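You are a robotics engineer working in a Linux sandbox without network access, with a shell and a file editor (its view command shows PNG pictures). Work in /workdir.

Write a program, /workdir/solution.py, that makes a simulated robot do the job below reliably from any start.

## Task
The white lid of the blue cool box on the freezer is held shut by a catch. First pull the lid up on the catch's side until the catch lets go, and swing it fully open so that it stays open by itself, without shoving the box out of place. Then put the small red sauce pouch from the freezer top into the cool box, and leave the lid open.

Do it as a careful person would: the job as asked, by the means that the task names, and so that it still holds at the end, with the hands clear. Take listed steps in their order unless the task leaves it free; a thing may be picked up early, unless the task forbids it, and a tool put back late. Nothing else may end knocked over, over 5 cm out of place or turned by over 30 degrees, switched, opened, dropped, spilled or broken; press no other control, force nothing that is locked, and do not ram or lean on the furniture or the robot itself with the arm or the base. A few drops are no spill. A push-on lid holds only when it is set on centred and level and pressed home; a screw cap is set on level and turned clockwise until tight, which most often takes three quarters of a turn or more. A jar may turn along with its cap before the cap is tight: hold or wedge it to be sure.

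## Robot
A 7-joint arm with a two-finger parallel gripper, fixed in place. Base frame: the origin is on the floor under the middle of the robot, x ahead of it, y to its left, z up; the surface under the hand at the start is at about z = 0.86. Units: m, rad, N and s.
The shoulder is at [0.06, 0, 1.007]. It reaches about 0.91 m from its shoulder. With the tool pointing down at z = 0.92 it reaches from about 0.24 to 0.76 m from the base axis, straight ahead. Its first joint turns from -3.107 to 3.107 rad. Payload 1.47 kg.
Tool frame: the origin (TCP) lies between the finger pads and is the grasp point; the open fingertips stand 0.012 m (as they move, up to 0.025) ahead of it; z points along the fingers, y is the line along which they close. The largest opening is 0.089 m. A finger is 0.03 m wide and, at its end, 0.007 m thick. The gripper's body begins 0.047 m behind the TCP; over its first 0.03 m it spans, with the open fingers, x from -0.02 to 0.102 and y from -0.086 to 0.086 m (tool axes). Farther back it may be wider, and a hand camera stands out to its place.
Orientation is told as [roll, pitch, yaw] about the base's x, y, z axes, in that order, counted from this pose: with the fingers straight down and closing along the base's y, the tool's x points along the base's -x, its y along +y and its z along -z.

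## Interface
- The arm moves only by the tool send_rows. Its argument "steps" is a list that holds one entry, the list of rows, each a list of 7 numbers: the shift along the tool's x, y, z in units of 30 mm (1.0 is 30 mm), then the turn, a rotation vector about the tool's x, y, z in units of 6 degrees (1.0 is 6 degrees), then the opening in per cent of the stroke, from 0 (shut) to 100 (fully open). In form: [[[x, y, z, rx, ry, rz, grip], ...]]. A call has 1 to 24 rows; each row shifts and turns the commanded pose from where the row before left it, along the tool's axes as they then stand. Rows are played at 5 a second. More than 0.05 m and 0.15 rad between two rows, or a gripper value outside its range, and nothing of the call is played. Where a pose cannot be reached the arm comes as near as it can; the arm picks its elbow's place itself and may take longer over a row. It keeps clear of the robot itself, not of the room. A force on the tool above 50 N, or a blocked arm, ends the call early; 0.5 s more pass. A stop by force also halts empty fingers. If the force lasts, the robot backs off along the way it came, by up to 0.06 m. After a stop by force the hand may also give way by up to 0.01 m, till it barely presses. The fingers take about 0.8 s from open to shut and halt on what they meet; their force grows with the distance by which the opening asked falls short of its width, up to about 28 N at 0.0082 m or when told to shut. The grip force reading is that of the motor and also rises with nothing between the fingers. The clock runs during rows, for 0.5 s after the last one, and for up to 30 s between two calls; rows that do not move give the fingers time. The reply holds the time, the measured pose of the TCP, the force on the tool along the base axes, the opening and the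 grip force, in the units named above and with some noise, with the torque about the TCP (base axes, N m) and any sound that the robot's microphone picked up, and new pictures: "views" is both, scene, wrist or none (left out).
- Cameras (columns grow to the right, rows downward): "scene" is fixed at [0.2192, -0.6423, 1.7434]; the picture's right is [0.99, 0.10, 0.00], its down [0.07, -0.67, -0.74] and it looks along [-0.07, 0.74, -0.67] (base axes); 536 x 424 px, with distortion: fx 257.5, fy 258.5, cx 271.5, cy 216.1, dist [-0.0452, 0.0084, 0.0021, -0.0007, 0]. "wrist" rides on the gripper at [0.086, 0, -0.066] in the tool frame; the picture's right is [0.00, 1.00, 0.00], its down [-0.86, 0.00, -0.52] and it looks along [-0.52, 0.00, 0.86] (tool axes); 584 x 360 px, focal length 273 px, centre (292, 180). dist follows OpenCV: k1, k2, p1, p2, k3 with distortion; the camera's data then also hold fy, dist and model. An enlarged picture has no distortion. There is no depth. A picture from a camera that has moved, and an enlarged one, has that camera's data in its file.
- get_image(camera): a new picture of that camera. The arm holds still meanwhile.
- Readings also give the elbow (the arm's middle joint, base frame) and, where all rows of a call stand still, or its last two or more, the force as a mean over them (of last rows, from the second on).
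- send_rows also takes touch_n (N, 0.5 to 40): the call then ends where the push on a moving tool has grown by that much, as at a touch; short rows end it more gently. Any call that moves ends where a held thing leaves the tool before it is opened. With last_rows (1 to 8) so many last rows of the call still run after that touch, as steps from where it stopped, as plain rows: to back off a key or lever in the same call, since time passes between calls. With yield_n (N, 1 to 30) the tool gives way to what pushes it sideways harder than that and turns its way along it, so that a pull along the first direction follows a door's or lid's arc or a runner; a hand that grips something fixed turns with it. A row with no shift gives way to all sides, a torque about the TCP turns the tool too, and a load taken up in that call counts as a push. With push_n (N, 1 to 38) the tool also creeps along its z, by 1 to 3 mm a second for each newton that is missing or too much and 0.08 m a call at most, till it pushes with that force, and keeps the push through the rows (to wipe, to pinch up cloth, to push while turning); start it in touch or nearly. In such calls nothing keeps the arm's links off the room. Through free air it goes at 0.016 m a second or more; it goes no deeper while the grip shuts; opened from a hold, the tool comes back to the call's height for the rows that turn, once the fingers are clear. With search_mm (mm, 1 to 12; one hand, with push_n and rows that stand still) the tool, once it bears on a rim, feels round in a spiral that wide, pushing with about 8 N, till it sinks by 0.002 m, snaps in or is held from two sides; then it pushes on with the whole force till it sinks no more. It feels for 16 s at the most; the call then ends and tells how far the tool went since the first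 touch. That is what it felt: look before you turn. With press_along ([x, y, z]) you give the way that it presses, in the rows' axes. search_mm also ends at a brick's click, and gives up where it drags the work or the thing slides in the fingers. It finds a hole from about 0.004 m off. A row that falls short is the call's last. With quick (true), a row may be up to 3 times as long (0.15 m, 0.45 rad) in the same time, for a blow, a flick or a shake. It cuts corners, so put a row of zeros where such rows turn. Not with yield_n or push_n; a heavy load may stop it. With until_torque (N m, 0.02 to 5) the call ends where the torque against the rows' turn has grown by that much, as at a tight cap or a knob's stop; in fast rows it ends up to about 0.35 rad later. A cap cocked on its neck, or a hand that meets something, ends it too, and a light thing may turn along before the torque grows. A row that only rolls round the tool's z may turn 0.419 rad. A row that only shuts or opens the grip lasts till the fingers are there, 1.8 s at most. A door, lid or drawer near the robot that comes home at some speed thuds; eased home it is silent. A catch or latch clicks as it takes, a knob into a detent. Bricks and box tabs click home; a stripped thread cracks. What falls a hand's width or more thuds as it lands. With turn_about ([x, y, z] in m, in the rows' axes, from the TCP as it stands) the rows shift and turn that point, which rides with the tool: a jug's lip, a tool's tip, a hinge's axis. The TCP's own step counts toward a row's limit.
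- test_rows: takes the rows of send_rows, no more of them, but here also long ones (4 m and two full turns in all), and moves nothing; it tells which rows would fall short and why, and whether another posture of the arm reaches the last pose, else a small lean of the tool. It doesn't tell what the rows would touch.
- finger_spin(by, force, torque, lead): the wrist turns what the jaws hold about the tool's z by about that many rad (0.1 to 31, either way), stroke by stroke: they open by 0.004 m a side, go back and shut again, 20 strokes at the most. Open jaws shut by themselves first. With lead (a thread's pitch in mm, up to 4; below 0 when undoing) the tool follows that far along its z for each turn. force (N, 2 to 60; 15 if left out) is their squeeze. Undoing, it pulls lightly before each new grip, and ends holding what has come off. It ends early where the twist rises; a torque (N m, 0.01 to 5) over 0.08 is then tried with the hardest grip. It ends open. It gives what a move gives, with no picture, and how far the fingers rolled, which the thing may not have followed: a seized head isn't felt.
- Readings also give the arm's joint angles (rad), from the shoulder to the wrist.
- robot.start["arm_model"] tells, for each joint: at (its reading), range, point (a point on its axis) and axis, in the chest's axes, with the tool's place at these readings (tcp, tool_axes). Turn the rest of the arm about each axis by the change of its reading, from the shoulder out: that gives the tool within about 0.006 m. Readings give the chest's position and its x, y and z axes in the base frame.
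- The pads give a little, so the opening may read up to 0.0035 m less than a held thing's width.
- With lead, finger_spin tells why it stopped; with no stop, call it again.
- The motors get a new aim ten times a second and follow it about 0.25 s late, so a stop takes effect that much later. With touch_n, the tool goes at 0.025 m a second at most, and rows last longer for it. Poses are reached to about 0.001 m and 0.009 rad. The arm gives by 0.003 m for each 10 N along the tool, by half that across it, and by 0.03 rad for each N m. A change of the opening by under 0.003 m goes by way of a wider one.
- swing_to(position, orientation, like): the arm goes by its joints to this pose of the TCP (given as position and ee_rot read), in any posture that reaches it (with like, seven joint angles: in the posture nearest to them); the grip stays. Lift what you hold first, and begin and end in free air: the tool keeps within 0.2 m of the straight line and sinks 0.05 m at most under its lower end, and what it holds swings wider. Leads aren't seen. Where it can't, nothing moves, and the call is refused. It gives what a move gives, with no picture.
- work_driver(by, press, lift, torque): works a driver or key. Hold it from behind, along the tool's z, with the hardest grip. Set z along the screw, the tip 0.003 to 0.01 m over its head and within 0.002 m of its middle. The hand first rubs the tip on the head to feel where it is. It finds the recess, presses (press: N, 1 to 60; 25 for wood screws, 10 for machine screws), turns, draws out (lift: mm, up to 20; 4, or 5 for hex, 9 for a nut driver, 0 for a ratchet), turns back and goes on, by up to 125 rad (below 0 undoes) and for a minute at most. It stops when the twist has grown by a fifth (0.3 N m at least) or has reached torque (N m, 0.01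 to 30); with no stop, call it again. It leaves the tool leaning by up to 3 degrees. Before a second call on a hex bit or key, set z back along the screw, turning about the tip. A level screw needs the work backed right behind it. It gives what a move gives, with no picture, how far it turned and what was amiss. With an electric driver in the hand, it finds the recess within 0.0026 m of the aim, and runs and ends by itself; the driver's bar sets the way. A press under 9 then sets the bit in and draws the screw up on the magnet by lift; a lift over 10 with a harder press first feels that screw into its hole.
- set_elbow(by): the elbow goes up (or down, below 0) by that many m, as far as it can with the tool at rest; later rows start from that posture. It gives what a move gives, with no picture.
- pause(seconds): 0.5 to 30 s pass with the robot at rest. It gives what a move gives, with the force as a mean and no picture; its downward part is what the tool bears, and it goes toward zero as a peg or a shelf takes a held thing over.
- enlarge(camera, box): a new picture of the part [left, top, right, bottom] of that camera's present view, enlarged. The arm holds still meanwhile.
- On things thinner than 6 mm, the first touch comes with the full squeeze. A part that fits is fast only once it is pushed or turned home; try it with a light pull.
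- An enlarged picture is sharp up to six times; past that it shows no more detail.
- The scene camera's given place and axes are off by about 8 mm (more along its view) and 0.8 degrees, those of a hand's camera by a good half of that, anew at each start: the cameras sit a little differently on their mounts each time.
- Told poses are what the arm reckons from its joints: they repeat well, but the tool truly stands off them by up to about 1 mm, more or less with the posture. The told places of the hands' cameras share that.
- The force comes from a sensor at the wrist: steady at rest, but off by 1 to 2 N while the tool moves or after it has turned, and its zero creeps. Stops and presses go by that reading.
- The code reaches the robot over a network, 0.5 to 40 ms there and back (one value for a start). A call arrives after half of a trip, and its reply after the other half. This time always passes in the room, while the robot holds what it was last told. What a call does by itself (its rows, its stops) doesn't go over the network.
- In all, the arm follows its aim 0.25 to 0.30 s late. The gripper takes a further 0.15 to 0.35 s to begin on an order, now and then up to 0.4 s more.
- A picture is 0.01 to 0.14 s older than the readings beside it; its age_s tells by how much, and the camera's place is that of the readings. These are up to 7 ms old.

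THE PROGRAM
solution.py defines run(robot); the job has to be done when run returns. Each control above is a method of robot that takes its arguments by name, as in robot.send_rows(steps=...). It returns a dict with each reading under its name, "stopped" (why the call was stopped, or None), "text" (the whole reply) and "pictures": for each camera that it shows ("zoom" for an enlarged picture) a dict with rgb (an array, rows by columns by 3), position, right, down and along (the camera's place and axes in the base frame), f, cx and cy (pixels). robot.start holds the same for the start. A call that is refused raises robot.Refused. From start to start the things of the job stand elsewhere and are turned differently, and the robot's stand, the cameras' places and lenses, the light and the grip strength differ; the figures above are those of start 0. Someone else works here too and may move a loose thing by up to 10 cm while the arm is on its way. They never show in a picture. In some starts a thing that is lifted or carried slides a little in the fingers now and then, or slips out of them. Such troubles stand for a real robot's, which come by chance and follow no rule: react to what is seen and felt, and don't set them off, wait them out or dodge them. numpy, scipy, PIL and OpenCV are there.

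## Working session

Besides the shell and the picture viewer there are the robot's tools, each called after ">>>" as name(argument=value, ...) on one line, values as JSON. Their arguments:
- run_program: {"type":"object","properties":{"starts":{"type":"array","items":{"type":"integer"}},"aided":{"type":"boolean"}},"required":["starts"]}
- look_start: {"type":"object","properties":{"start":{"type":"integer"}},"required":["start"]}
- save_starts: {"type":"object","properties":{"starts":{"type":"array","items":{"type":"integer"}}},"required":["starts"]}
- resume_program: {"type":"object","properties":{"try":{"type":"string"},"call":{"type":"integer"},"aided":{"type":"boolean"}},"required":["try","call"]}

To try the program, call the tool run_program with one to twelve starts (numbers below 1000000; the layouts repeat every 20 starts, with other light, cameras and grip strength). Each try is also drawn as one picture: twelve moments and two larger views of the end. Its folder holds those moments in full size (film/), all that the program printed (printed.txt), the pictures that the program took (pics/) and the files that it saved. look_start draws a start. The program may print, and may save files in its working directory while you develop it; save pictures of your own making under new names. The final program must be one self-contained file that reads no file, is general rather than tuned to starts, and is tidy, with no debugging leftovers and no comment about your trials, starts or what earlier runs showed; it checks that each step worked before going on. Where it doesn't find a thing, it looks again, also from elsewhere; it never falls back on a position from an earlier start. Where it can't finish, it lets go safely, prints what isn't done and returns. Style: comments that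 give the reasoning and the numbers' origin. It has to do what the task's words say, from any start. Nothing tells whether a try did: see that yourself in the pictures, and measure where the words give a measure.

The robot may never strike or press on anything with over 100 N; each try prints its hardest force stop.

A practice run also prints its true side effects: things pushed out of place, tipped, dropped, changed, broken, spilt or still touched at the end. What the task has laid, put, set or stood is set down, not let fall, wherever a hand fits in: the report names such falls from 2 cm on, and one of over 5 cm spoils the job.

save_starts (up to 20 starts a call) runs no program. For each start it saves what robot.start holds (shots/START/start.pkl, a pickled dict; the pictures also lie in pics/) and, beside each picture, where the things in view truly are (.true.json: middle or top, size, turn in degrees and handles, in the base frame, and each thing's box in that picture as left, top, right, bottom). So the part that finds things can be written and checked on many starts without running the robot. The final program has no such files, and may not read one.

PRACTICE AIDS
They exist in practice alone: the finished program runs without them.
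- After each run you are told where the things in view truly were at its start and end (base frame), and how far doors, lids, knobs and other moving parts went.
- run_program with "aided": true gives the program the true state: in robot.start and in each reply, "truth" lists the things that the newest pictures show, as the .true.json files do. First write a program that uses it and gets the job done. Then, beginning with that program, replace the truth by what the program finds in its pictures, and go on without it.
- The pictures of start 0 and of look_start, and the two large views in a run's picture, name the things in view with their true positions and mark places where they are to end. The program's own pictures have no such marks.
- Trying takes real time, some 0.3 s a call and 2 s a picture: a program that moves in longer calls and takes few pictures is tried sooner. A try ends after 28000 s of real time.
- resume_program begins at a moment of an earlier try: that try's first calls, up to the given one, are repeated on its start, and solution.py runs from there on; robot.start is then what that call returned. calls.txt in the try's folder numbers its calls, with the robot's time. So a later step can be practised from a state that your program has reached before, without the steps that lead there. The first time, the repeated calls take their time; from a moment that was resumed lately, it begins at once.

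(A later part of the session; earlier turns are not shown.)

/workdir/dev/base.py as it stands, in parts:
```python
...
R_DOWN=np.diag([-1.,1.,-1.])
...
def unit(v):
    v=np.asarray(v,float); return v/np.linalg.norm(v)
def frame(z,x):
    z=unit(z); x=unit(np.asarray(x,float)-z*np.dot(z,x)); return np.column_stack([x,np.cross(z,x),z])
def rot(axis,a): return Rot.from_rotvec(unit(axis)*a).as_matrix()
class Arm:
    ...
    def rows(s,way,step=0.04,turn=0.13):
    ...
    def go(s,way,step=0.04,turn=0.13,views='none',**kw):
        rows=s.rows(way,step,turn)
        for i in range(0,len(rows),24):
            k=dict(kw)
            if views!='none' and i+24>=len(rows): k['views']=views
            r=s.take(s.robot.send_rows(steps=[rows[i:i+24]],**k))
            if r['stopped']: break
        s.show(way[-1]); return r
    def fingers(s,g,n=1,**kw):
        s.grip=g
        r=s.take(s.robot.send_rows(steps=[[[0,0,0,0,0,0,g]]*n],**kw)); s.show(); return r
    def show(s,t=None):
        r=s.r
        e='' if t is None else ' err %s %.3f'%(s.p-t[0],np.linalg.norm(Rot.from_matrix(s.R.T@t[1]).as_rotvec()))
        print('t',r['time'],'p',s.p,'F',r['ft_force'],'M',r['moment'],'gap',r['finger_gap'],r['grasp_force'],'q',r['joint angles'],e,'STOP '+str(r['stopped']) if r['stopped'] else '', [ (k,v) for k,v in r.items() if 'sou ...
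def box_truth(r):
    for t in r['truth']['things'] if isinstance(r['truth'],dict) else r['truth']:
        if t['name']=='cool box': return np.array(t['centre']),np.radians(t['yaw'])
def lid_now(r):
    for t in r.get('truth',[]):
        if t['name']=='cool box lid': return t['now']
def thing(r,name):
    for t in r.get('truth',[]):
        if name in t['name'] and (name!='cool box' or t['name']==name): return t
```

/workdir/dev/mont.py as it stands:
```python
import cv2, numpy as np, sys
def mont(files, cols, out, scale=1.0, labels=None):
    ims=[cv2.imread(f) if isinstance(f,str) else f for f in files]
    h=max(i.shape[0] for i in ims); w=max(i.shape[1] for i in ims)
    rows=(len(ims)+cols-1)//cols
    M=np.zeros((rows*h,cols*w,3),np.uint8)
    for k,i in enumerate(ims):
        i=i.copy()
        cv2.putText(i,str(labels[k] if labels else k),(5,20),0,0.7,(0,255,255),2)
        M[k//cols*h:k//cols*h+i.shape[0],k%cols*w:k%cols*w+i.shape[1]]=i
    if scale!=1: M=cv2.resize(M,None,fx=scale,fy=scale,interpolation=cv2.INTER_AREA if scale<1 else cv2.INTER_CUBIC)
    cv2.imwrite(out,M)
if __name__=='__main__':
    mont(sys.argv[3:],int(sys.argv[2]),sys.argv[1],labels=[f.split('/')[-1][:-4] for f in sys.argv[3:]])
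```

>>> run_program(starts=[0], aided=true)

```text
start 0: the program ran to its end; ended at 27 s after 24 calls; force stops 0; side effects: none; picture: runs/004_start0/film.png
truly, at the start (base frame, m): cool box lid middle [0.506, 0.277, 1.187], turned to -0.0 degrees (shut 0.0, open 105.0); small chilli sauce pouch middle [0.522, 0.095, 0.92], turned -163.0 degrees; cool box middle [0.508, 0.278, 1.005], turned 0.0 degrees
truly, at the end (base frame, m): cool box lid middle [0.506, 0.276, 1.187], turned to -0.0 degrees (shut 0.0, open 105.0); small chilli sauce pouch middle [0.522, 0.095, 0.92], turned -163.0 degrees; cool box middle [0.508, 0.276, 1.005], turned 0.0 degrees; cool box handle middle [0.504, 0.412, 1.085], turned to -96.0 degrees (shut -96.0, open 96.0)
truly, parts that move: cool box lid turns from 0 (shut) to 105 (open) degrees: -0 at the start, -0 to 30.2 on the way, -0 at the end; cool box handle turns from -96 (shut) to 96 (open) degrees: -96 at the start, -96 to -96 on the way, -96 at the end
   []
t 24.2 p [0.5074 0.1087 1.3302] F [0.1, 1.8, 0.1] M [-0.12, 0.02, 0.0] gap 0.0356 0.2 q [1.998, -1.086, -0.949, 1.374, -0.269, 1.497, -2.325]  err [ 0.0008 -0.0016  0.0012] 0.022  [('heard', 'click')]
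time: 24.2
position: [0.5074, 0.1087, 1.3302]
ee_rot: [1.059, 0.002, -0.007]
ft_force: [0.1, 1.8, 0.1]
moment: [-0.12, 0.02, 0.0]
finger_gap: 0.0356
grasp_force: 0.2
joint angles: [1.998, -1.086, -0.949, 1.374, -0.269, 1.497, -2.325]
elbow: [0.2001, -0.205, 1.171]
joints allow a turn about the tool's z of: [6.109, -1.047]
chest position: [0.0002, -0.0, 1.0069]
chest axes: [[1.0, 0.0, 0.0], [0.0, 1.0, -0.0001], [0.0, 0.0001, 1.0]]
heard: click [{'name': 'cool box lid', 'centre': [0.506, 0.276, 1.187], 'handles': [[0.507, 0.139, 1.157]], 'moves': 'turns', 'axis': [-1.0, -0.01, -0.01], 'pivot': [0.506, 0.406, 1.151], 'now': -0.0, 'shut_open': [0.0, 105.0]}, {'name': 'small chilli sauce pouch', 'centre': [0.522, 0.095, 0.92], 'size': [0.083, 0.039, 0.12], 'yaw': -163.0, 'tilt': 0, 'foot_top_z': [0.86, 0.98]}, {'name': 'cool box', 'centre': [0.508, 0.276, 1.005], 'size': [0.37, 0.256, 0.288], 'yaw': 0.0, 'tilt': 1, 'foot_top_z': [0.86, 1.151]}, {'name': 'cool box handle', 'centre': [0.504, 0.412, 1.085], 'handles': [[0.506, 0.46, 1.08]], 'moves': 'turns', 'axis': [1.0, 0.01, 0.01], 'pivot': [0.507, 0.276, 1.099], 'now': -96.0, 'shut_open': [-96.0, 96.0]}]
time: 26.7
position: [0.5076, 0.1087, 1.3298]
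ee_rot: [1.058, 0.004, -0.007]
ft_force: [0.1, 1.5, 0.0]
mean force: [0.1, 1.38, 0.04]
moment: [-0.09, 0.03, 0.02]
finger_gap: 0.0356
grasp_force: 0.0
joint angles: [1.998, -1.084, -0.949, 1.372, -0.269, 1.499, -2.325]
elbow: [0.2001, -0.205, 1.171]
chest position: [0.0002, -0.0001, 1.0069]
chest axes: [[1.0, 0.0, 0.0], [0.0, 1.0, 0.0], [0.0, 0.0, 1.0]]
[{'name': 'cool box lid', 'centre': [0.506, 0.276, 1.187], 'handles': [[0.507, 0.139, 1.157]], 'moves': 'turns', 'axis': [-1.0, -0.01, -0.01], 'pivot': [0.506, 0.406, 1.151], 'now': -0.0, 'shut_open': [0.0, 105.0]}, {'name': 'small chilli sauce pouch', 'centre': [0.522, 0.095, 0.92], 'size': [0.083, 0.039, 0.12], 'yaw': -163.0, 'tilt': 0, 'foot_top_z': [0.86, 0.98]}, {'name': 'cool box', 'centre': [0.508, 0.276, 1.005], 'size': [0.37, 0.256, 0.288], 'yaw': 0.0, 'tilt': 1, 'foot_top_z': [0.86, 1.151]}, {'name': 'cool box handle', 'centre': [0.504, 0.412, 1.085], 'handles': [[0.506, 0.46, 1.08]], 'moves': 'turns', 'axis': [1.0, 0.01, 0.01], 'pivot': [0.507, 0.276, 1.099], 'now': -96.0, 'shut_open': [-96.0, 96.0]}]
```

```bash
cd /workdir; d=$(ls -d runs/*_start0 | tail -1); echo $d; cut -c1-230 $d/printed.txt | grep -v '^chest\|^elbow\|^joint'
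```

```text
runs/004_start0
t 3.3 p [0.5074 0.0284 1.157 ] F [-1.4, -5.4, -0.4] M [0.04, -0.03, -0.22] gap 0.0888 0.0 q [1.672, -1.817, -1.129, 2.0, -0.286, 1.169, -2.595]  err [-0.0006  0.0004  0.    ] 0.004  []
t 4.8 p [0.5067 0.1076 1.1558] F [-1.2, -4.9, -0.5] M [0.06, -0.03, -0.18] gap 0.0263 0.1 q [1.742, -1.789, -1.168, 2.14, -0.339, 0.951, -2.571]  err [ 0.0007 -0.0004 -0.0007] 0.010  []
t 6.9 p [0.5061 0.1247 1.1565] F [-0.5, -0.8, 0.0] M [-0.01, 0.01, -0.07] gap 0.0263 0.0 q [1.77, -1.78, -1.175, 2.157, -0.344, 0.909, -2.564]  err [ 0.0001 -0.0133  0.    ] 0.004 STOP stopped in row 8: the force on the tool chang
time: 6.9
position: [0.5061, 0.1247, 1.1565]
ee_rot: [1.567, 0.0, 0.0]
ft_force: [-0.5, -0.8, 0.0]
moment: [-0.01, 0.01, -0.07]
finger_gap: 0.0263
grasp_force: 0.0
stopped in row 8: the force on the tool changed by as much as was asked; the commanded pose now lies on the row's line, as far along as the tool got
t 7.6 p [0.5061 0.1216 1.1564] F [-0.7, 0.1, -0.2] M [0.04, 0.0, -0.09] gap 0.0263 0.1 q [1.765, -1.789, -1.176, 2.157, -0.34, 0.913, -2.567]  err [ 0.     -0.0001 -0.0001] 0.005  []
t 9.1 p [0.506  0.1216 1.1568] F [-0.2, 0.1, 1.4] M [-0.02, -0.25, -0.04] gap 0.0081 27.8 q [1.765, -1.789, -1.175, 2.155, -0.342, 0.913, -2.573]   []
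t 9.8 p [0.5061 0.1218 1.158 ] F [-0.6, -0.2, -2.8] M [0.0, -0.26, -0.09] gap 0.0081 28.2 q [1.766, -1.78, -1.169, 2.152, -0.344, 0.916, -2.567]  err [ 0.0001  0.0001 -0.0013] 0.000  []
0.5 0.2 []
t 10.6 p [0.5062 0.122  1.1618] F [-0.6, -0.2, -3.4] M [-0.14, -0.32, 0.0] gap 0.0081 27.9 q [1.77, -1.765, -1.161, 2.143, -0.342, 0.923, -2.559]  err [0.0002 0.0003 0.    ] 0.004  []
1 1.0 []
t 11.3 p [0.506  0.1221 1.1648] F [-0.6, 0.1, -3.5] M [-0.19, -0.22, -0.1] gap 0.0081 27.5 q [1.773, -1.756, -1.154, 2.138, -0.339, 0.927, -2.553]  err [0.     0.0003 0.0005] 0.000  []
1.5 1.6 []
t 12.0 p [0.506  0.1222 1.1675] F [0.6, 1.9, -3.1] M [-0.12, -0.3, 0.02] gap 0.0081 27.4 q [1.777, -1.745, -1.147, 2.131, -0.337, 0.932, -2.548]  err [0.     0.0002 0.0007] 0.002  []
2 2.1 []
t 12.7 p [0.506  0.1222 1.169 ] F [-0.1, 2.3, -2.6] M [-0.02, -0.27, -0.1] gap 0.0081 27.8 q [1.778, -1.738, -1.143, 2.128, -0.337, 0.935, -2.543]  err [ 0.      0.0001 -0.0003] 0.004  []
2.5 2.5 []
t 13.4 p [0.5059 0.1225 1.172 ] F [-0.4, 2.7, -2.8] M [-0.07, -0.25, -0.09] gap 0.0081 27.9 q [1.782, -1.724, -1.134, 2.119, -0.335, 0.941, -2.536]  err [-0.0001  0.0002  0.0002] 0.002  []
3 3.1 []
t 14.1 p [0.5061 0.1228 1.1767] F [-0.1, 2.7, -2.5] M [0.02, -0.23, -0.01] gap 0.0081 27.8 q [1.785, -1.703, -1.122, 2.105, -0.333, 0.951, -2.525]  err [ 0.0001  0.0001 -0.0001] 0.003  []
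4 4.0 []
t 14.8 p [0.506  0.1234 1.1814] F [0.9, 2.1, -2.5] M [-0.09, -0.31, 0.32] gap 0.0081 28.0 q [1.792, -1.682, -1.112, 2.093, -0.332, 0.962, -2.513]  err [ 0.      0.0002 -0.0003] 0.001  []
5 4.9 []
t 15.8 p [0.5059 0.1247 1.1914] F [1.1, 3.0, -3.3] M [-0.07, -0.22, 0.19] gap 0.0081 27.8 q [1.803, -1.637, -1.089, 2.063, -0.328, 0.983, -2.491]  err [-0.0001  0.0003 -0.0003] 0.004  []
7 7.0 []
t 16.7 p [0.5058 0.1273 1.2063] F [0.0, 3.5, -3.6] M [-0.19, -0.22, -0.06] gap 0.0081 28.0 q [1.822, -1.576, -1.058, 2.016, -0.321, 1.016, -2.461]  err [-0.0002  0.0003 -0.0001] 0.002  []
10 10.0 []
t 17.8 p [0.5055 0.1333 1.2315] F [-1.7, 3.0, -3.6] M [-0.21, -0.22, 0.14] gap 0.0081 28.1 q [1.857, -1.461, -1.014, 1.922, -0.314, 1.084, -2.41]  err [-0.0005  0.0004  0.0008] 0.002  []
15 15.2 []
t 18.9 p [0.5053 0.141  1.2541] F [-1.2, 4.3, -4.1] M [-0.21, -0.2, 0.22] gap 0.0081 27.5 q [1.894, -1.353, -0.984, 1.82, -0.307, 1.155, -2.37]  err [-0.0007  0.0001 -0.0003] 0.003  []
20 19.9 []
t 20.0 p [0.5061 0.1499 1.277 ] F [-2.9, 3.2, -3.8] M [-0.27, -0.14, 0.34] gap 0.0081 28.1 q [1.95, -1.236, -0.97, 1.688, -0.3, 1.25, -2.34]  err [ 0.0001 -0.001  -0.0003] 0.006  []
25 25.0 []
t 21.1 p [0.5061 0.1624 1.2996] F [-4.3, 2.3, -3.1] M [-0.3, -0.19, 0.46] gap 0.0081 28.0 q [2.012, -1.112, -0.972, 1.545, -0.298, 1.346, -2.311]  err [ 0.0001 -0.0005  0.0004] 0.006  []
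30 30.2 []
t 23.3 p [0.5063 0.1623 1.2991] F [0.5, 1.0, -1.4] M [-0.17, 0.02, 0.05] gap 0.0361 0.8 q [2.012, -1.112, -0.972, 1.546, -0.298, 1.346, -2.313]   []
t 24.2 p [0.5074 0.1087 1.3302] F [0.1, 1.8, 0.1] M [-0.12, 0.02, 0.0] gap 0.0356 0.2 q [1.998, -1.086, -0.949, 1.374, -0.269, 1.497, -2.325]  err [ 0.0008 -0.0016  0.0012] 0.022  [('heard', 'click')]
time: 24.2
position: [0.5074, 0.1087, 1.3302]
ee_rot: [1.059, 0.002, -0.007]
ft_force: [0.1, 1.8, 0.1]
moment: [-0.12, 0.02, 0.0]
finger_gap: 0.0356
grasp_force: 0.2
heard: click [{'name': 'cool box lid', 'centre': [0.506, 0.276, 1.187], 'handles': [[0.507, 0.139, 1.157]], 'moves': 'turns', 'axis': [-1.0, -0.01, -0.01], 'pivot': [0.506, 0.406, 1.151], 'now': -0.0, 'shut_open': [0.0, 105.0]}, {
time: 26.7
position: [0.5076, 0.1087, 1.3298]
ee_rot: [1.058, 0.004, -0.007]
ft_force: [0.1, 1.5, 0.0]
mean force: [0.1, 1.38, 0.04]
moment: [-0.09, 0.03, 0.02]
finger_gap: 0.0356
grasp_force: 0.0
[{'name': 'cool box lid', 'centre': [0.506, 0.276, 1.187], 'handles': [[0.507, 0.139, 1.157]], 'moves': 'turns', 'axis': [-1.0, -0.01, -0.01], 'pivot': [0.506, 0.406, 1.151], 'now': -0.0, 'shut_open': [0.0, 105.0]}, {'name': 'smal
```

```bash
cd /workdir; sed -i "s/'sound' in k or 'heard' in k/'heard' in k/" dev/base.py; cat dev/base.py > solution.py; cat >> solution.py <<'E'
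def run(robot):
    a=Arm(robot)
    c,yaw=box_truth(robot.start)
    B=rot([0,0,1],yaw); o=np.array([c[0],c[1],0])
    W=lambda *v:o+B@np.array(v,float)
    R2=B@frame([0,1,0],[-1,0,0])
    a.go([(W(-0.05,-0.33,1.28),B@frame([0.3,1,-0.6],[-1,0,0])),(W(0,-0.25,1.157),R2)])
    a.grip=0
    r=a.go([(W(-0.002,-0.165,1.135),R2)],views='wrist')
    r=a.go([(W(-0.002,-0.14,1.135),R2)],touch_n=1.5,step=0.0015); print(r['text'].split('\n')[7], thing(r,'cool box'))
    tipoff=np.array([0,0.007,0.025])
    face=(B.T@(a.p-o))[1]+0.025
    print('face',face)
    a.go([(a.p-R2[:,2]*0.002,R2)])
    piv=W(-0.002,face+0.259,1.151); ax=B@[-1,0,0]
    t0=W(-0.002,face-0.002,1.151)
    a.go([(t0-R2@tipoff-[0,0,0.003],R2)],step=0.01)
    for th in [1,2,3,5,10,20,30,40,50,60,65,70,75,80,85,90,95]:
        Q=rot(ax,np.radians(th))
        k=np.clip((th-20)/60,0,1)
        R=B@frame([0.3*k,1,0.15*k],[-1,0,0])
        rr=1-0.008/0.26*np.clip((th-5)/15,0,1)
        r=a.go([(piv+rr*Q@(t0-piv)-R@tipoff,R)],step=0.01,views='both' if th in(20,50,70,95) else 'none')
        print(th,lid_now(r),thing(r,'cool box'))
        if r['stopped']: break
    for i in range(3):
        r=robot.pause(seconds=0.5);print(lid_now(r),r.get('heard'))
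    r=a.go([(W(-0.05,-0.10,1.36),B@frame([0.3,1,-0.3],[-1,0,0]))],views='both')
    r=a.go([(W(-0.05,-0.05,1.28),B@frame([0.3,0.3,-1],[-1,0,0]))],views='both')
    a.grip=100
    r=a.go([(W(-0.05,0.0,1.24),B@frame([0.1,0.05,-1],[-1,0,0]))],views='both')
    r=a.go([(W(-0.0,-0.03,1.2),B@frame([0.0,0.05,-1],[-1,0,0]))],views='both')
E
```

```text
(no output)
```

>>> run_program(starts=[0], aided=true)

```text
start 0: the program ran to its end; ended at 38 s after 29 calls; force stops 0; side effects: none; picture: runs/005_start0/film.png
truly, at the start (base frame, m): cool box lid middle [0.506, 0.277, 1.187], turned to -0.0 degrees (shut 0.0, open 105.0); small chilli sauce pouch middle [0.522, 0.095, 0.92], turned -163.0 degrees; cool box middle [0.508, 0.278, 1.005], turned 0.0 degrees
truly, at the end (base frame, m): cool box lid middle [0.505, 0.476, 1.268], turned to 105.0 degrees (shut 0.0, open 105.0); small chilli sauce pouch middle [0.522, 0.095, 0.92], turned -163.0 degrees; cool box middle [0.508, 0.277, 1.005], turned 0.0 degrees
truly, parts that move: cool box lid turns from 0 (shut) to 105 (open) degrees: -0 at the start, -0 to 105 on the way, 105 at the end; cool box handle turns from -96 (shut) to 96 (open) degrees: -96 at the start, -96 to -96 on the way, -96 at the end
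, 0.278, 1.005], 'size': [0.37, 0.256, 0.288], 'yaw': 0.0, 'tilt': 1, 'foot_top_z': [0.86, 1.151]}
t 23.8 p [0.4999 0.3205 1.3847] F [-0.2, 0.0, 0.4] M [-0.05, 0.03, -0.07] gap 0.0 22.4 q [2.155, -1.093, -1.025, 2.005, -0.29, 0.119, -2.124]  err [ 0.0005 -0.0007 -0.0004] 0.003  []
75 77.1 {'name': 'cool box', 'centre': [0.508, 0.278, 1.005], 'size': [0.37, 0.256, 0.288], 'yaw': 0.0, 'tilt': 1, 'foot_top_z': [0.86, 1.151]}
t 25.0 p [0.4986 0.3429 1.3904] F [-0.2, 0.0, 0.0] M [0.01, 0.02, -0.04] gap 0.0 22.7 q [2.199, -1.026, -1.054, 1.99, -0.284, 0.038, -2.098]  err [-0.0003 -0.0001  0.0008] 0.003  []
80 105.0 {'name': 'cool box', 'centre': [0.508, 0.277, 1.005], 'size': [0.37, 0.256, 0.288], 'yaw': 0.0, 'tilt': 1, 'foot_top_z': [0.86, 1.151]}
t 26.1 p [0.499  0.3657 1.3916] F [-0.4, 0.1, 0.2] M [-0.02, 0.03, -0.07] gap 0.0 22.5 q [2.258, -0.981, -1.089, 1.953, -0.279, 0.007, -2.091]  err [ 0.0001  0.0008 -0.0009] 0.003  []
85 105.0 {'name': 'cool box', 'centre': [0.508, 0.277, 1.005], 'size': [0.37, 0.256, 0.288], 'yaw': 0.0, 'tilt': 1, 'foot_top_z': [0.86, 1.151]}
t 27.2 p [0.498  0.387  1.3941] F [-0.6, 0.2, 0.5] M [-0.07, 0.05, -0.1] gap 0.0 22.0 q [2.318, -0.935, -1.124, 1.913, -0.269, -0.014, -2.075]  err [-0.0009  0.0001  0.0006] 0.007  []
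90 105.0 {'name': 'cool box', 'centre': [0.508, 0.277, 1.005], 'size': [0.37, 0.256, 0.288], 'yaw': 0.0, 'tilt': 1, 'foot_top_z': [0.86, 1.151]}
t 28.4 p [0.4989 0.4095 1.3928] F [-0.9, -0.1, 0.2] M [-0.02, 0.04, -0.13] gap 0.0 23.1 q [2.388, -0.895, -1.173, 1.876, -0.267, -0.051, -2.075]  err [0.     0.0005 0.0003] 0.003  []
95 105.0 {'name': 'cool box', 'centre': [0.508, 0.277, 1.005], 'size': [0.37, 0.256, 0.288], 'yaw': 0.0, 'tilt': 1, 'foot_top_z': [0.86, 1.151]}
105.0 None
105.0 None
105.0 None
t 33.2 p [0.4589 0.1762 1.3611] F [0.1, 0.8, 0.5] M [-0.1, 0.04, -0.03] gap 0.0 22.6 q [1.728, -1.157, -0.78, 1.948, -0.309, 0.84, -2.114]  err [ 0.0009 -0.0018  0.0011] 0.004  []
t 35.5 p [0.4584 0.2289 1.2786] F [1.2, 4.2, 0.8] M [-0.58, 0.25, -0.14] gap 0.0 22.3 q [1.834, -0.468, -0.899, 1.47, -0.414, 1.55, -2.262]  err [ 0.0004  0.0009 -0.0014] 0.004  []
t 37.0 p [0.4576 0.2776 1.2404] F [1.4, 4.6, 0.9] M [-0.67, 0.26, -0.05] gap 0.0888 0.1 q [2.754, -0.29, -1.803, 1.114, -0.346, 1.843, -2.325]  err [-0.0004 -0.0004  0.0004] 0.004  []
t 37.9 p [0.5077 0.2493 1.2005] F [0.6, 5.2, 0.8] M [-0.71, 0.14, 0.01] gap 0.0888 0.1 q [2.831, -0.461, -1.868, 1.04, -0.431, 1.883, -2.374]  err [-0.0003  0.0013  0.0005] 0.005  []
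```

```bash
cd /workdir; d=$(ls -d runs/*_start0 | tail -1); echo $d; cut -c1-110 $d/printed.txt | head -44; grep -o "\[('heard.*" $d/printed.txt; python3 dev/mont.py dev/m.png 3 $(ls $d/pics/*wrist.png | tail -9)
```

```text
runs/005_start0
t 3.3 p [0.5074 0.0284 1.157 ] F [-1.4, -5.4, -0.4] M [0.04, -0.03, -0.22] gap 0.0888 0.0 q [1.672, -1.817, -1
t 4.7 p [0.5066 0.1126 1.1344] F [-1.2, -5.0, -0.5] M [0.05, -0.03, -0.18] gap 0.0 22.4 q [1.73, -1.819, -1.21
t 7.4 p [0.5065 0.1256 1.1341] F [-0.5, -0.4, -0.2] M [0.0, 0.01, -0.04] gap 0.0 23.1 q [1.747, -1.812, -1.218
joint angles: [1.747, -1.812, -1.218, 2.182, -0.37, 0.906, -2.59] {'name': 'cool box', 'centre': [0.508, 0.278
face -0.12740000000000004
t 8.2 p [0.5066 0.1233 1.1339] F [-0.1, 0.1, -0.3] M [0.04, 0.01, -0.01] gap 0.0 22.8 q [1.744, -1.819, -1.22,
t 8.9 p [0.5055 0.124  1.1411] F [0.2, -1.0, -3.5] M [0.05, -0.01, -0.06] gap 0.0 22.9 q [1.756, -1.801, -1.20
t 9.6 p [0.5063 0.1246 1.1484] F [-0.8, 1.0, -2.9] M [-0.04, 0.0, -0.06] gap 0.0 22.8 q [1.761, -1.798, -1.19,
1 1.8 {'name': 'cool box', 'centre': [0.508, 0.278, 1.005], 'size': [0.37, 0.256, 0.288], 'yaw': 0.0, 'tilt': 
t 10.3 p [0.5063 0.1237 1.1531] F [-0.4, 1.2, -2.2] M [-0.08, 0.02, -0.01] gap 0.0 23.1 q [1.759, -1.789, -1.1
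2 2.8 {'name': 'cool box', 'centre': [0.508, 0.278, 1.005], 'size': [0.37, 0.256, 0.288], 'yaw': 0.0, 'tilt': 
t 11.0 p [0.5059 0.1228 1.1578] F [0.2, 0.1, -2.2] M [-0.04, 0.02, -0.08] gap 0.0 22.5 q [1.766, -1.784, -1.17
3 3.8 {'name': 'cool box', 'centre': [0.508, 0.278, 1.005], 'size': [0.37, 0.256, 0.288], 'yaw': 0.0, 'tilt': 
t 11.7 p [0.5059 0.1242 1.1669] F [-0.4, -1.3, -2.3] M [0.02, 0.01, -0.03] gap 0.0 22.3 q [1.778, -1.77, -1.15
5 5.7 {'name': 'cool box', 'centre': [0.508, 0.278, 1.005], 'size': [0.37, 0.256, 0.288], 'yaw': 0.0, 'tilt': 
t 12.8 p [0.5056 0.1308 1.1885] F [0.3, 0.4, -2.5] M [-0.05, 0.01, -0.07] gap 0.0 22.3 q [1.812, -1.738, -1.11
10 10.6 {'name': 'cool box', 'centre': [0.508, 0.278, 1.005], 'size': [0.37, 0.256, 0.288], 'yaw': 0.0, 'tilt'
t 14.3 p [0.5062 0.1466 1.2315] F [0.5, -0.6, -2.2] M [0.01, 0.02, -0.04] gap 0.0 22.3 q [1.878, -1.653, -1.05
20 20.5 {'name': 'cool box', 'centre': [0.508, 0.278, 1.005], 'size': [0.37, 0.256, 0.288], 'yaw': 0.0, 'tilt'
t 15.9 p [0.505  0.1662 1.2696] F [-1.2, -0.1, -2.1] M [-0.01, 0.0, -0.05] gap 0.0 22.7 q [1.913, -1.585, -1.0
30 29.9 {'name': 'cool box', 'centre': [0.508, 0.278, 1.005], 'size': [0.37, 0.256, 0.288], 'yaw': 0.0, 'tilt'
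t 17.4 p [0.5034 0.1912 1.3054] F [-1.4, -1.2, -1.2] M [-0.01, -0.01, -0.08] gap 0.0 23.1 q [1.95, -1.499, -0.
40 40.0 {'name': 'cool box', 'centre': [0.508, 0.278, 1.005], 'size': [0.37, 0.256, 0.288], 'yaw': 0.0, 'tilt'
t 18.9 p [0.5027 0.2223 1.3359] F [-0.2, -0.6, -1.2] M [-0.03, 0.0, -0.08] gap 0.0 22.6 q [2.002, -1.398, -0.9
50 50.2 {'name': 'cool box', 'centre': [0.508, 0.278, 1.005], 'size': [0.37, 0.256, 0.288], 'yaw': 0.0, 'tilt'
t 20.4 p [0.5014 0.2598 1.3611] F [-0.6, -0.5, 0.0] M [-0.02, 0.02, -0.12] gap 0.0 22.8 q [2.054, -1.279, -0.9
60 60.7 {'name': 'cool box', 'centre': [0.508, 0.278, 1.005], 'size': [0.37, 0.256, 0.288], 'yaw': 0.0, 'tilt'
t 21.5 p [0.5001 0.2795 1.3704] F [-0.8, -0.2, 0.0] M [-0.07, 0.04, -0.09] gap 0.0 22.9 q [2.087, -1.223, -0.9
65 65.8 {'name': 'cool box', 'centre': [0.508, 0.278, 1.005], 'size': [0.37, 0.256, 0.288], 'yaw': 0.0, 'tilt'
t 22.6 p [0.5003 0.2999 1.379 ] F [-0.4, -0.2, 0.1] M [-0.04, 0.03, -0.08] gap 0.0 22.3 q [2.117, -1.154, -1.0
70 70.9 {'name': 'cool box', 'centre': [0.508, 0.278, 1.005], 'size': [0.37, 0.256, 0.288], 'yaw': 0.0, 'tilt'
t 23.8 p [0.4999 0.3205 1.3847] F [-0.2, 0.0, 0.4] M [-0.05, 0.03, -0.07] gap 0.0 22.4 q [2.155, -1.093, -1.02
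75 77.1 {'name': 'cool box', 'centre': [0.508, 0.278, 1.005], 'size': [0.37, 0.256, 0.288], 'yaw': 0.0, 'tilt'
t 25.0 p [0.4986 0.3429 1.3904] F [-0.2, 0.0, 0.0] M [0.01, 0.02, -0.04] gap 0.0 22.7 q [2.199, -1.026, -1.054
80 105.0 {'name': 'cool box', 'centre': [0.508, 0.277, 1.005], 'size': [0.37, 0.256, 0.288], 'yaw': 0.0, 'tilt
t 26.1 p [0.499  0.3657 1.3916] F [-0.4, 0.1, 0.2] M [-0.02, 0.03, -0.07] gap 0.0 22.5 q [2.258, -0.981, -1.08
85 105.0 {'name': 'cool box', 'centre': [0.508, 0.277, 1.005], 'size': [0.37, 0.256, 0.288], 'yaw': 0.0, 'tilt
t 27.2 p [0.498  0.387  1.3941] F [-0.6, 0.2, 0.5] M [-0.07, 0.05, -0.1] gap 0.0 22.0 q [2.318, -0.935, -1.124
90 105.0 {'name': 'cool box', 'centre': [0.508, 0.277, 1.005], 'size': [0.37, 0.256, 0.288], 'yaw': 0.0, 'tilt
t 28.4 p [0.4989 0.4095 1.3928] F [-0.9, -0.1, 0.2] M [-0.02, 0.04, -0.13] gap 0.0 23.1 q [2.388, -0.895, -1.1
95 105.0 {'name': 'cool box', 'centre': [0.508, 0.277, 1.005], 'size': [0.37, 0.256, 0.288], 'yaw': 0.0, 'tilt
105.0 None
105.0 None
105.0 None
```

View /workdir/dev/m.png

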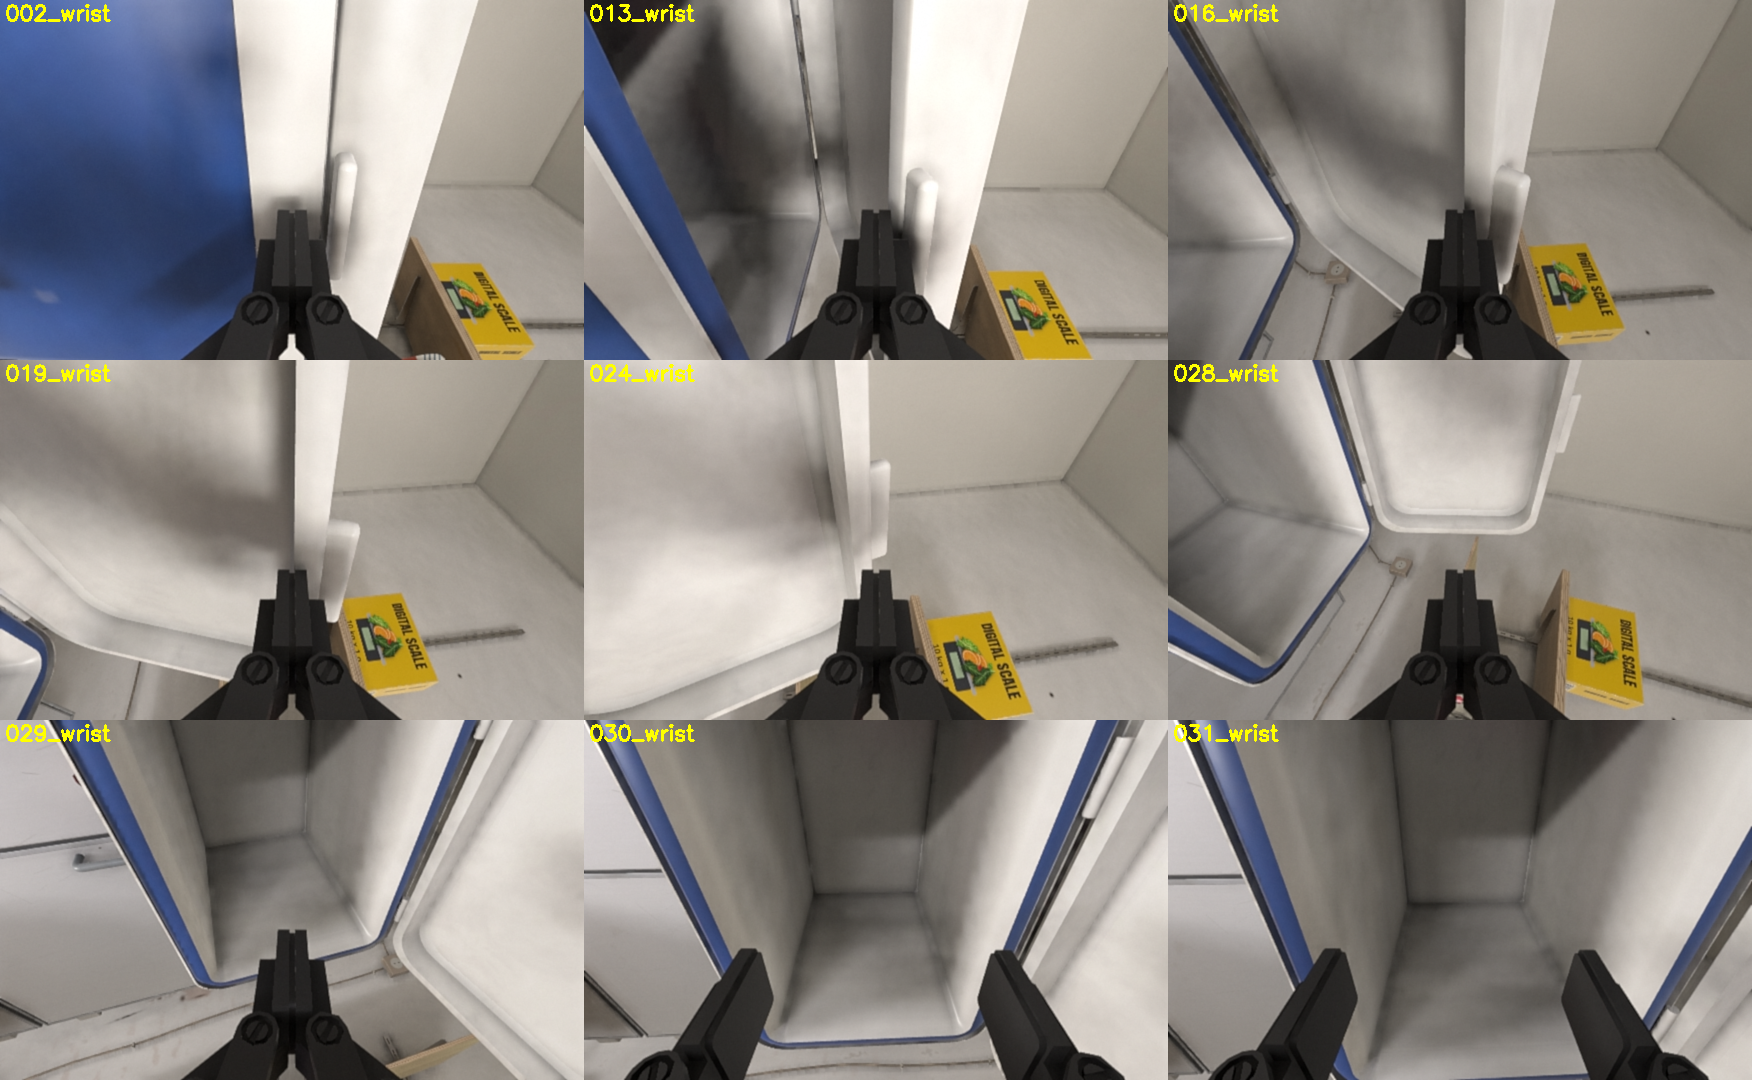

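```bash
cd /workdir; cat >> dev/base.py <<'E'
CAM_P=np.array([0.086,0,-0.066]); CAM_A=unit([-0.518,0,0.855]); CAM_R=np.array([0,1.,0]); CAM_D=np.cross(CAM_A,CAM_R)
def view_pose(target,along,dist,xhint):
    """tool pose whose camera looks along `along` at target from dist; the camera sits to the xhint side"""
    al=unit(along); up=unit(np.asarray(xhint,float)-al*np.dot(al,xhint)); d=-up; r=np.cross(d,al)
    R=np.column_stack([r,d,al])@np.column_stack([CAM_R,CAM_D,CAM_A]).T
    return np.asarray(target)-al*dist-R@CAM_P,R
def project(c,P):
    q=(np.atleast_2d(P)-c['position'])@np.column_stack([c['right'],c['down'],c['along']])
    x,y=q[:,0]/q[:,2],q[:,1]/q[:,2]
    if c.get('dist') is not None:
        k1,k2,p1,p2,k3=c['dist']; r2=x*x+y*y; g=1+r2*(k1+r2*(k2+r2*k3))
        x,y=x*g+2*p1*x*y+p2*(r2+2*x*x),y*g+p1*(r2+2*y*y)+2*p2*x*y
    return np.column_stack([c['cx']+c['f']*x,c['cy']+c.get('fy',c['f'])*y])
E
cat dev/base.py > solution.py; cat >> solution.py <<'E'
def run(robot):
    a=Arm(robot)
    sc=robot.start['pictures']['scene']
    P=np.array(thing(robot.start,'pouch')['centre'])
    out=[]
    pos=np.array([0.45,-0.12,1.25])
    view=unit(pos+[0,0,0.08]-sc['position'])
    z=unit(np.array([0,0,-1.])-view*(-view[2]))
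    for nm,x,g in [('open',-view,100),('half',-view,45),('shut',-view,0),('side',np.cross(view,z),45)]:
        R=frame(z,x); a.grip=g
        a.go([(pos,R)]); a.fingers(g,3)
        u,v=project(sc,pos-z*0.1)[0]
        r=robot.enlarge(camera='scene',box=[int(u-100),int(v-80),int(u+100),int(v+80)])
        out.append((nm,a.p,a.R,r['pictures']['zoom']))
    pickle.dump(out,open('hand.pkl','wb'))
    a.grip=100
    a.go([(np.array([0.4,-0.1,1.25]),R_DOWN)])
    out=[]
    for az,el in [(0,90),(0,60),(0,30),(-30,20),(-60,25),(-90,30),(-120,45),(-60,55),(30,25),(60,35),(90,55),(130,65),(180,70)]:
        az,el=np.radians(az-20),np.radians(el)
        al=np.array([np.cos(az)*np.cos(el),np.sin(az)*np.cos(el),-np.sin(el)])
        side=np.cross(al,[0,0,1]) if el<1.0 else np.array([-1,0,0])
        if el<1.0 and side[1]<-2: side=-side
        p,R=view_pose(P,al,0.25,-side if el<1.0 else side)
        t=robot.test_rows(steps=[a.rows([(p,R)],0.1,0.4)])
        print(np.degrees(az),np.degrees(el),p,t['text'])
        if p[2]<0.97 or 'row' in str(t.get('would fall short')): continue
        r=a.go([(p,R)],views='wrist')
        out.append((a.p,a.R,r['pictures']['wrist'],thing(r,'pouch')))
    pickle.dump(out,open('pouch.pkl','wb'))
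E
```

```text
(no output)
```

>>> run_program(starts=[12], aided=true)

```text
start 12: the program ran to its end; ended at 38 s after 35 calls; force stops 0; side effects: none; picture: runs/006_start12/film.png
truly, at the start (base frame, m): cool box lid middle [0.506, 0.327, 1.187], turned to -0.0 degrees (shut 0.0, open 105.0); small chilli sauce pouch middle [0.501, -0.262, 0.92], turned 157.0 degrees; cool box middle [0.508, 0.328, 1.005], turned 0.0 degrees
truly, at the end (base frame, m): cool box lid middle [0.506, 0.327, 1.187], turned to -0.0 degrees (shut 0.0, open 105.0); small chilli sauce pouch middle [0.501, -0.262, 0.92], turned 157.0 degrees; cool box middle [0.508, 0.328, 1.005], turned 0.0 degrees; front carton flap middle [0.653, -0.614, 1.013], turned to 255.9 degrees (shut 0.0, open 190.0); premium mayo pouch middle [0.823, -0.529, 1.003], turned -89.0 degrees; left carton flap middle [0.824, -0.398, 1.02], turned to 234.1 degrees (shut 0.0, open 190.0); premium mayo pouch middle [0.828, -0.628, 1.043], turned -93.0 degrees
truly, parts that move: cool box lid turns from 0 (shut) to 105 (open) degrees: -0 at the start, -0 to -0 on the way, -0 at the end; left carton flap turns from 0 (shut) to 190 (open) degrees: 234.1 at the start, 234.1 to 234.1 on the way, 234.1 at the end; front carton flap turns from 0 (shut) to 190 (open) degrees: 255.9 at the start, 255.9 to 255.9 on the way, 255.9 at the end; left chest thermostat dial turns from 0 (shut) to 180 (open) degrees: 90 at the start, 90 to 90 on the way, 90 at the end
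663 -0.2549  0.9945] every row is in reach
t 23.4 p [ 0.3655 -0.254   0.9951] F [-0.1, 0.7, 0.1] M [-0.05, 0.02, -0.09] gap 0.0889 0.1 q [0.255, -1.475, -1.4, 2.695, -0.62, 0.604, -2.14]  err [-0.0008  0.0009  0.0006] 0.005  []
-50.0 20.0 [ 0.3809 -0.18    0.971 ] every row is in reach
t 25.5 p [ 0.3805 -0.1813  0.9699] F [-0.2, 0.6, -0.3] M [-0.03, -0.05, -0.07] gap 0.0889 0.0 q [0.136, -1.693, -1.723, 3.042, -2.421, 0.522, -0.661]  err [-0.0004 -0.0013 -0.0011] 0.003  []
-80.0 25.0 [ 0.4388 -0.1359  0.983 ] every row is in reach
t 27.1 p [ 0.4388 -0.1351  0.9827] F [-0.4, 0.8, -0.1] M [-0.04, -0.01, -0.03] gap 0.0889 0.0 q [1.203, -1.531, -1.148, 2.993, -2.335, 1.855, 0.328]  err [ 0.      0.0008 -0.0003] 0.005  []
-110.0 29.999999999999996 [ 0.5081 -0.1273  0.9945] every row is in reach
t 28.6 p [ 0.5081 -0.1273  0.9949] F [0.0, 0.9, -0.1] M [-0.07, 0.0, -0.02] gap 0.0889 0.1 q [1.957, -1.34, -1.257, 2.377, -2.093, 2.45, 0.799]  err [-0.     -0.      0.0004] 0.007  []
-140.0 45.0 [ 0.5564 -0.1641  1.0254] every row is in reach
t 30.2 p [ 0.5567 -0.1658  1.0246] F [0.0, 0.6, 0.0] M [-0.07, 0.0, 0.02] gap 0.0889 0.1 q [2.217, -1.37, -1.21, 1.772, -2.073, 2.597, 1.038]  err [ 0.0003 -0.0017 -0.0008] 0.004  []
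-80.0 55.0 [ 0.4474 -0.1847  1.042 ] every row is in reach
t 32.7 p [ 0.4476 -0.1841  1.0423] F [0.6, 0.8, 0.1] M [-0.08, 0.07, -0.11] gap 0.0889 0.0 q [1.304, -1.812, -0.822, 2.637, -1.838, 1.874, 0.145]  err [0.0002 0.0006 0.0003] 0.007  []
10.0 25.0 [ 0.3749 -0.3242  0.983 ] every row is in reach
t 35.9 p [ 0.3741 -0.3236  0.983 ] F [0.3, 0.7, 0.2] M [-0.06, 0.03, -0.03] gap 0.0889 0.0 q [0.754, -1.831, -1.332, 2.009, -0.621, 1.36, -2.464]  err [-0.0008  0.0006  0.    ] 0.005  []
40.0 35.0 [ 0.4328 -0.3706  1.0055] every row is in reach
t 37.7 p [ 0.4336 -0.3713  1.005 ] F [-0.1, 0.0, 0.3] M [-0.04, -0.01, -0.01] gap 0.0889 0.0 q [1.529, -1.463, -1.361, 0.923, -0.497, 2.072, -2.796]  err [ 0.0008 -0.0007 -0.0005] 0.004  []
70.0 55.0 [ 0.5088 -0.3558  1.042 ] would fall short: row 1, 2 (row 1: the arm is stretched; short by 0.024 m and 0.175 rad; no clear posture reaches the last pose from here)
110.0 65.0 [ 0.5615 -0.3189  1.0498] would fall short: row 1, 2, 3 (row 1: the arm is stretched; short by 0.028 m and 0.209 rad; no clear posture reaches the last pose from here)
160.0 70.0 [ 0.5862 -0.2779  1.0475] would fall short: row 1, 2, 3, 4 (row 1: the arm is stretched; short by 0.019 m and 0.14 rad; no clear posture reaches the last pose from here)
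```

```bash
cd /workdir; d=$(ls -d runs/*_start12 | tail -1); echo $d; grep -v '^t ' $d/printed.txt | cut -c1-150; python3 dev/mont.py dev/m.png 4 $d/pics/*zoom.png $(ls $d/pics/*wrist.png | tail -n +2)
```

```text
runs/006_start12
-20.0 90.0 [ 0.5404 -0.262   1.069 ] would fall short: row 1, 2, 3, 4, 5, 6 (row 1: the arm is stretched; short by 0.035 m and 0.297 rad; no clear pos
-20.0 59.99999999999999 [ 0.4657 -0.2329  1.0672] every row is in reach
-20.0 29.999999999999996 [ 0.3663 -0.2549  0.9945] every row is in reach
-50.0 20.0 [ 0.3809 -0.18    0.971 ] every row is in reach
-80.0 25.0 [ 0.4388 -0.1359  0.983 ] every row is in reach
-110.0 29.999999999999996 [ 0.5081 -0.1273  0.9945] every row is in reach
-140.0 45.0 [ 0.5564 -0.1641  1.0254] every row is in reach
-80.0 55.0 [ 0.4474 -0.1847  1.042 ] every row is in reach
10.0 25.0 [ 0.3749 -0.3242  0.983 ] every row is in reach
40.0 35.0 [ 0.4328 -0.3706  1.0055] every row is in reach
70.0 55.0 [ 0.5088 -0.3558  1.042 ] would fall short: row 1, 2 (row 1: the arm is stretched; short by 0.024 m and 0.175 rad; no clear posture reaches 
110.0 65.0 [ 0.5615 -0.3189  1.0498] would fall short: row 1, 2, 3 (row 1: the arm is stretched; short by 0.028 m and 0.209 rad; no clear posture reac
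160.0 70.0 [ 0.5862 -0.2779  1.0475] would fall short: row 1, 2, 3, 4 (row 1: the arm is stretched; short by 0.019 m and 0.14 rad; no clear posture re
```

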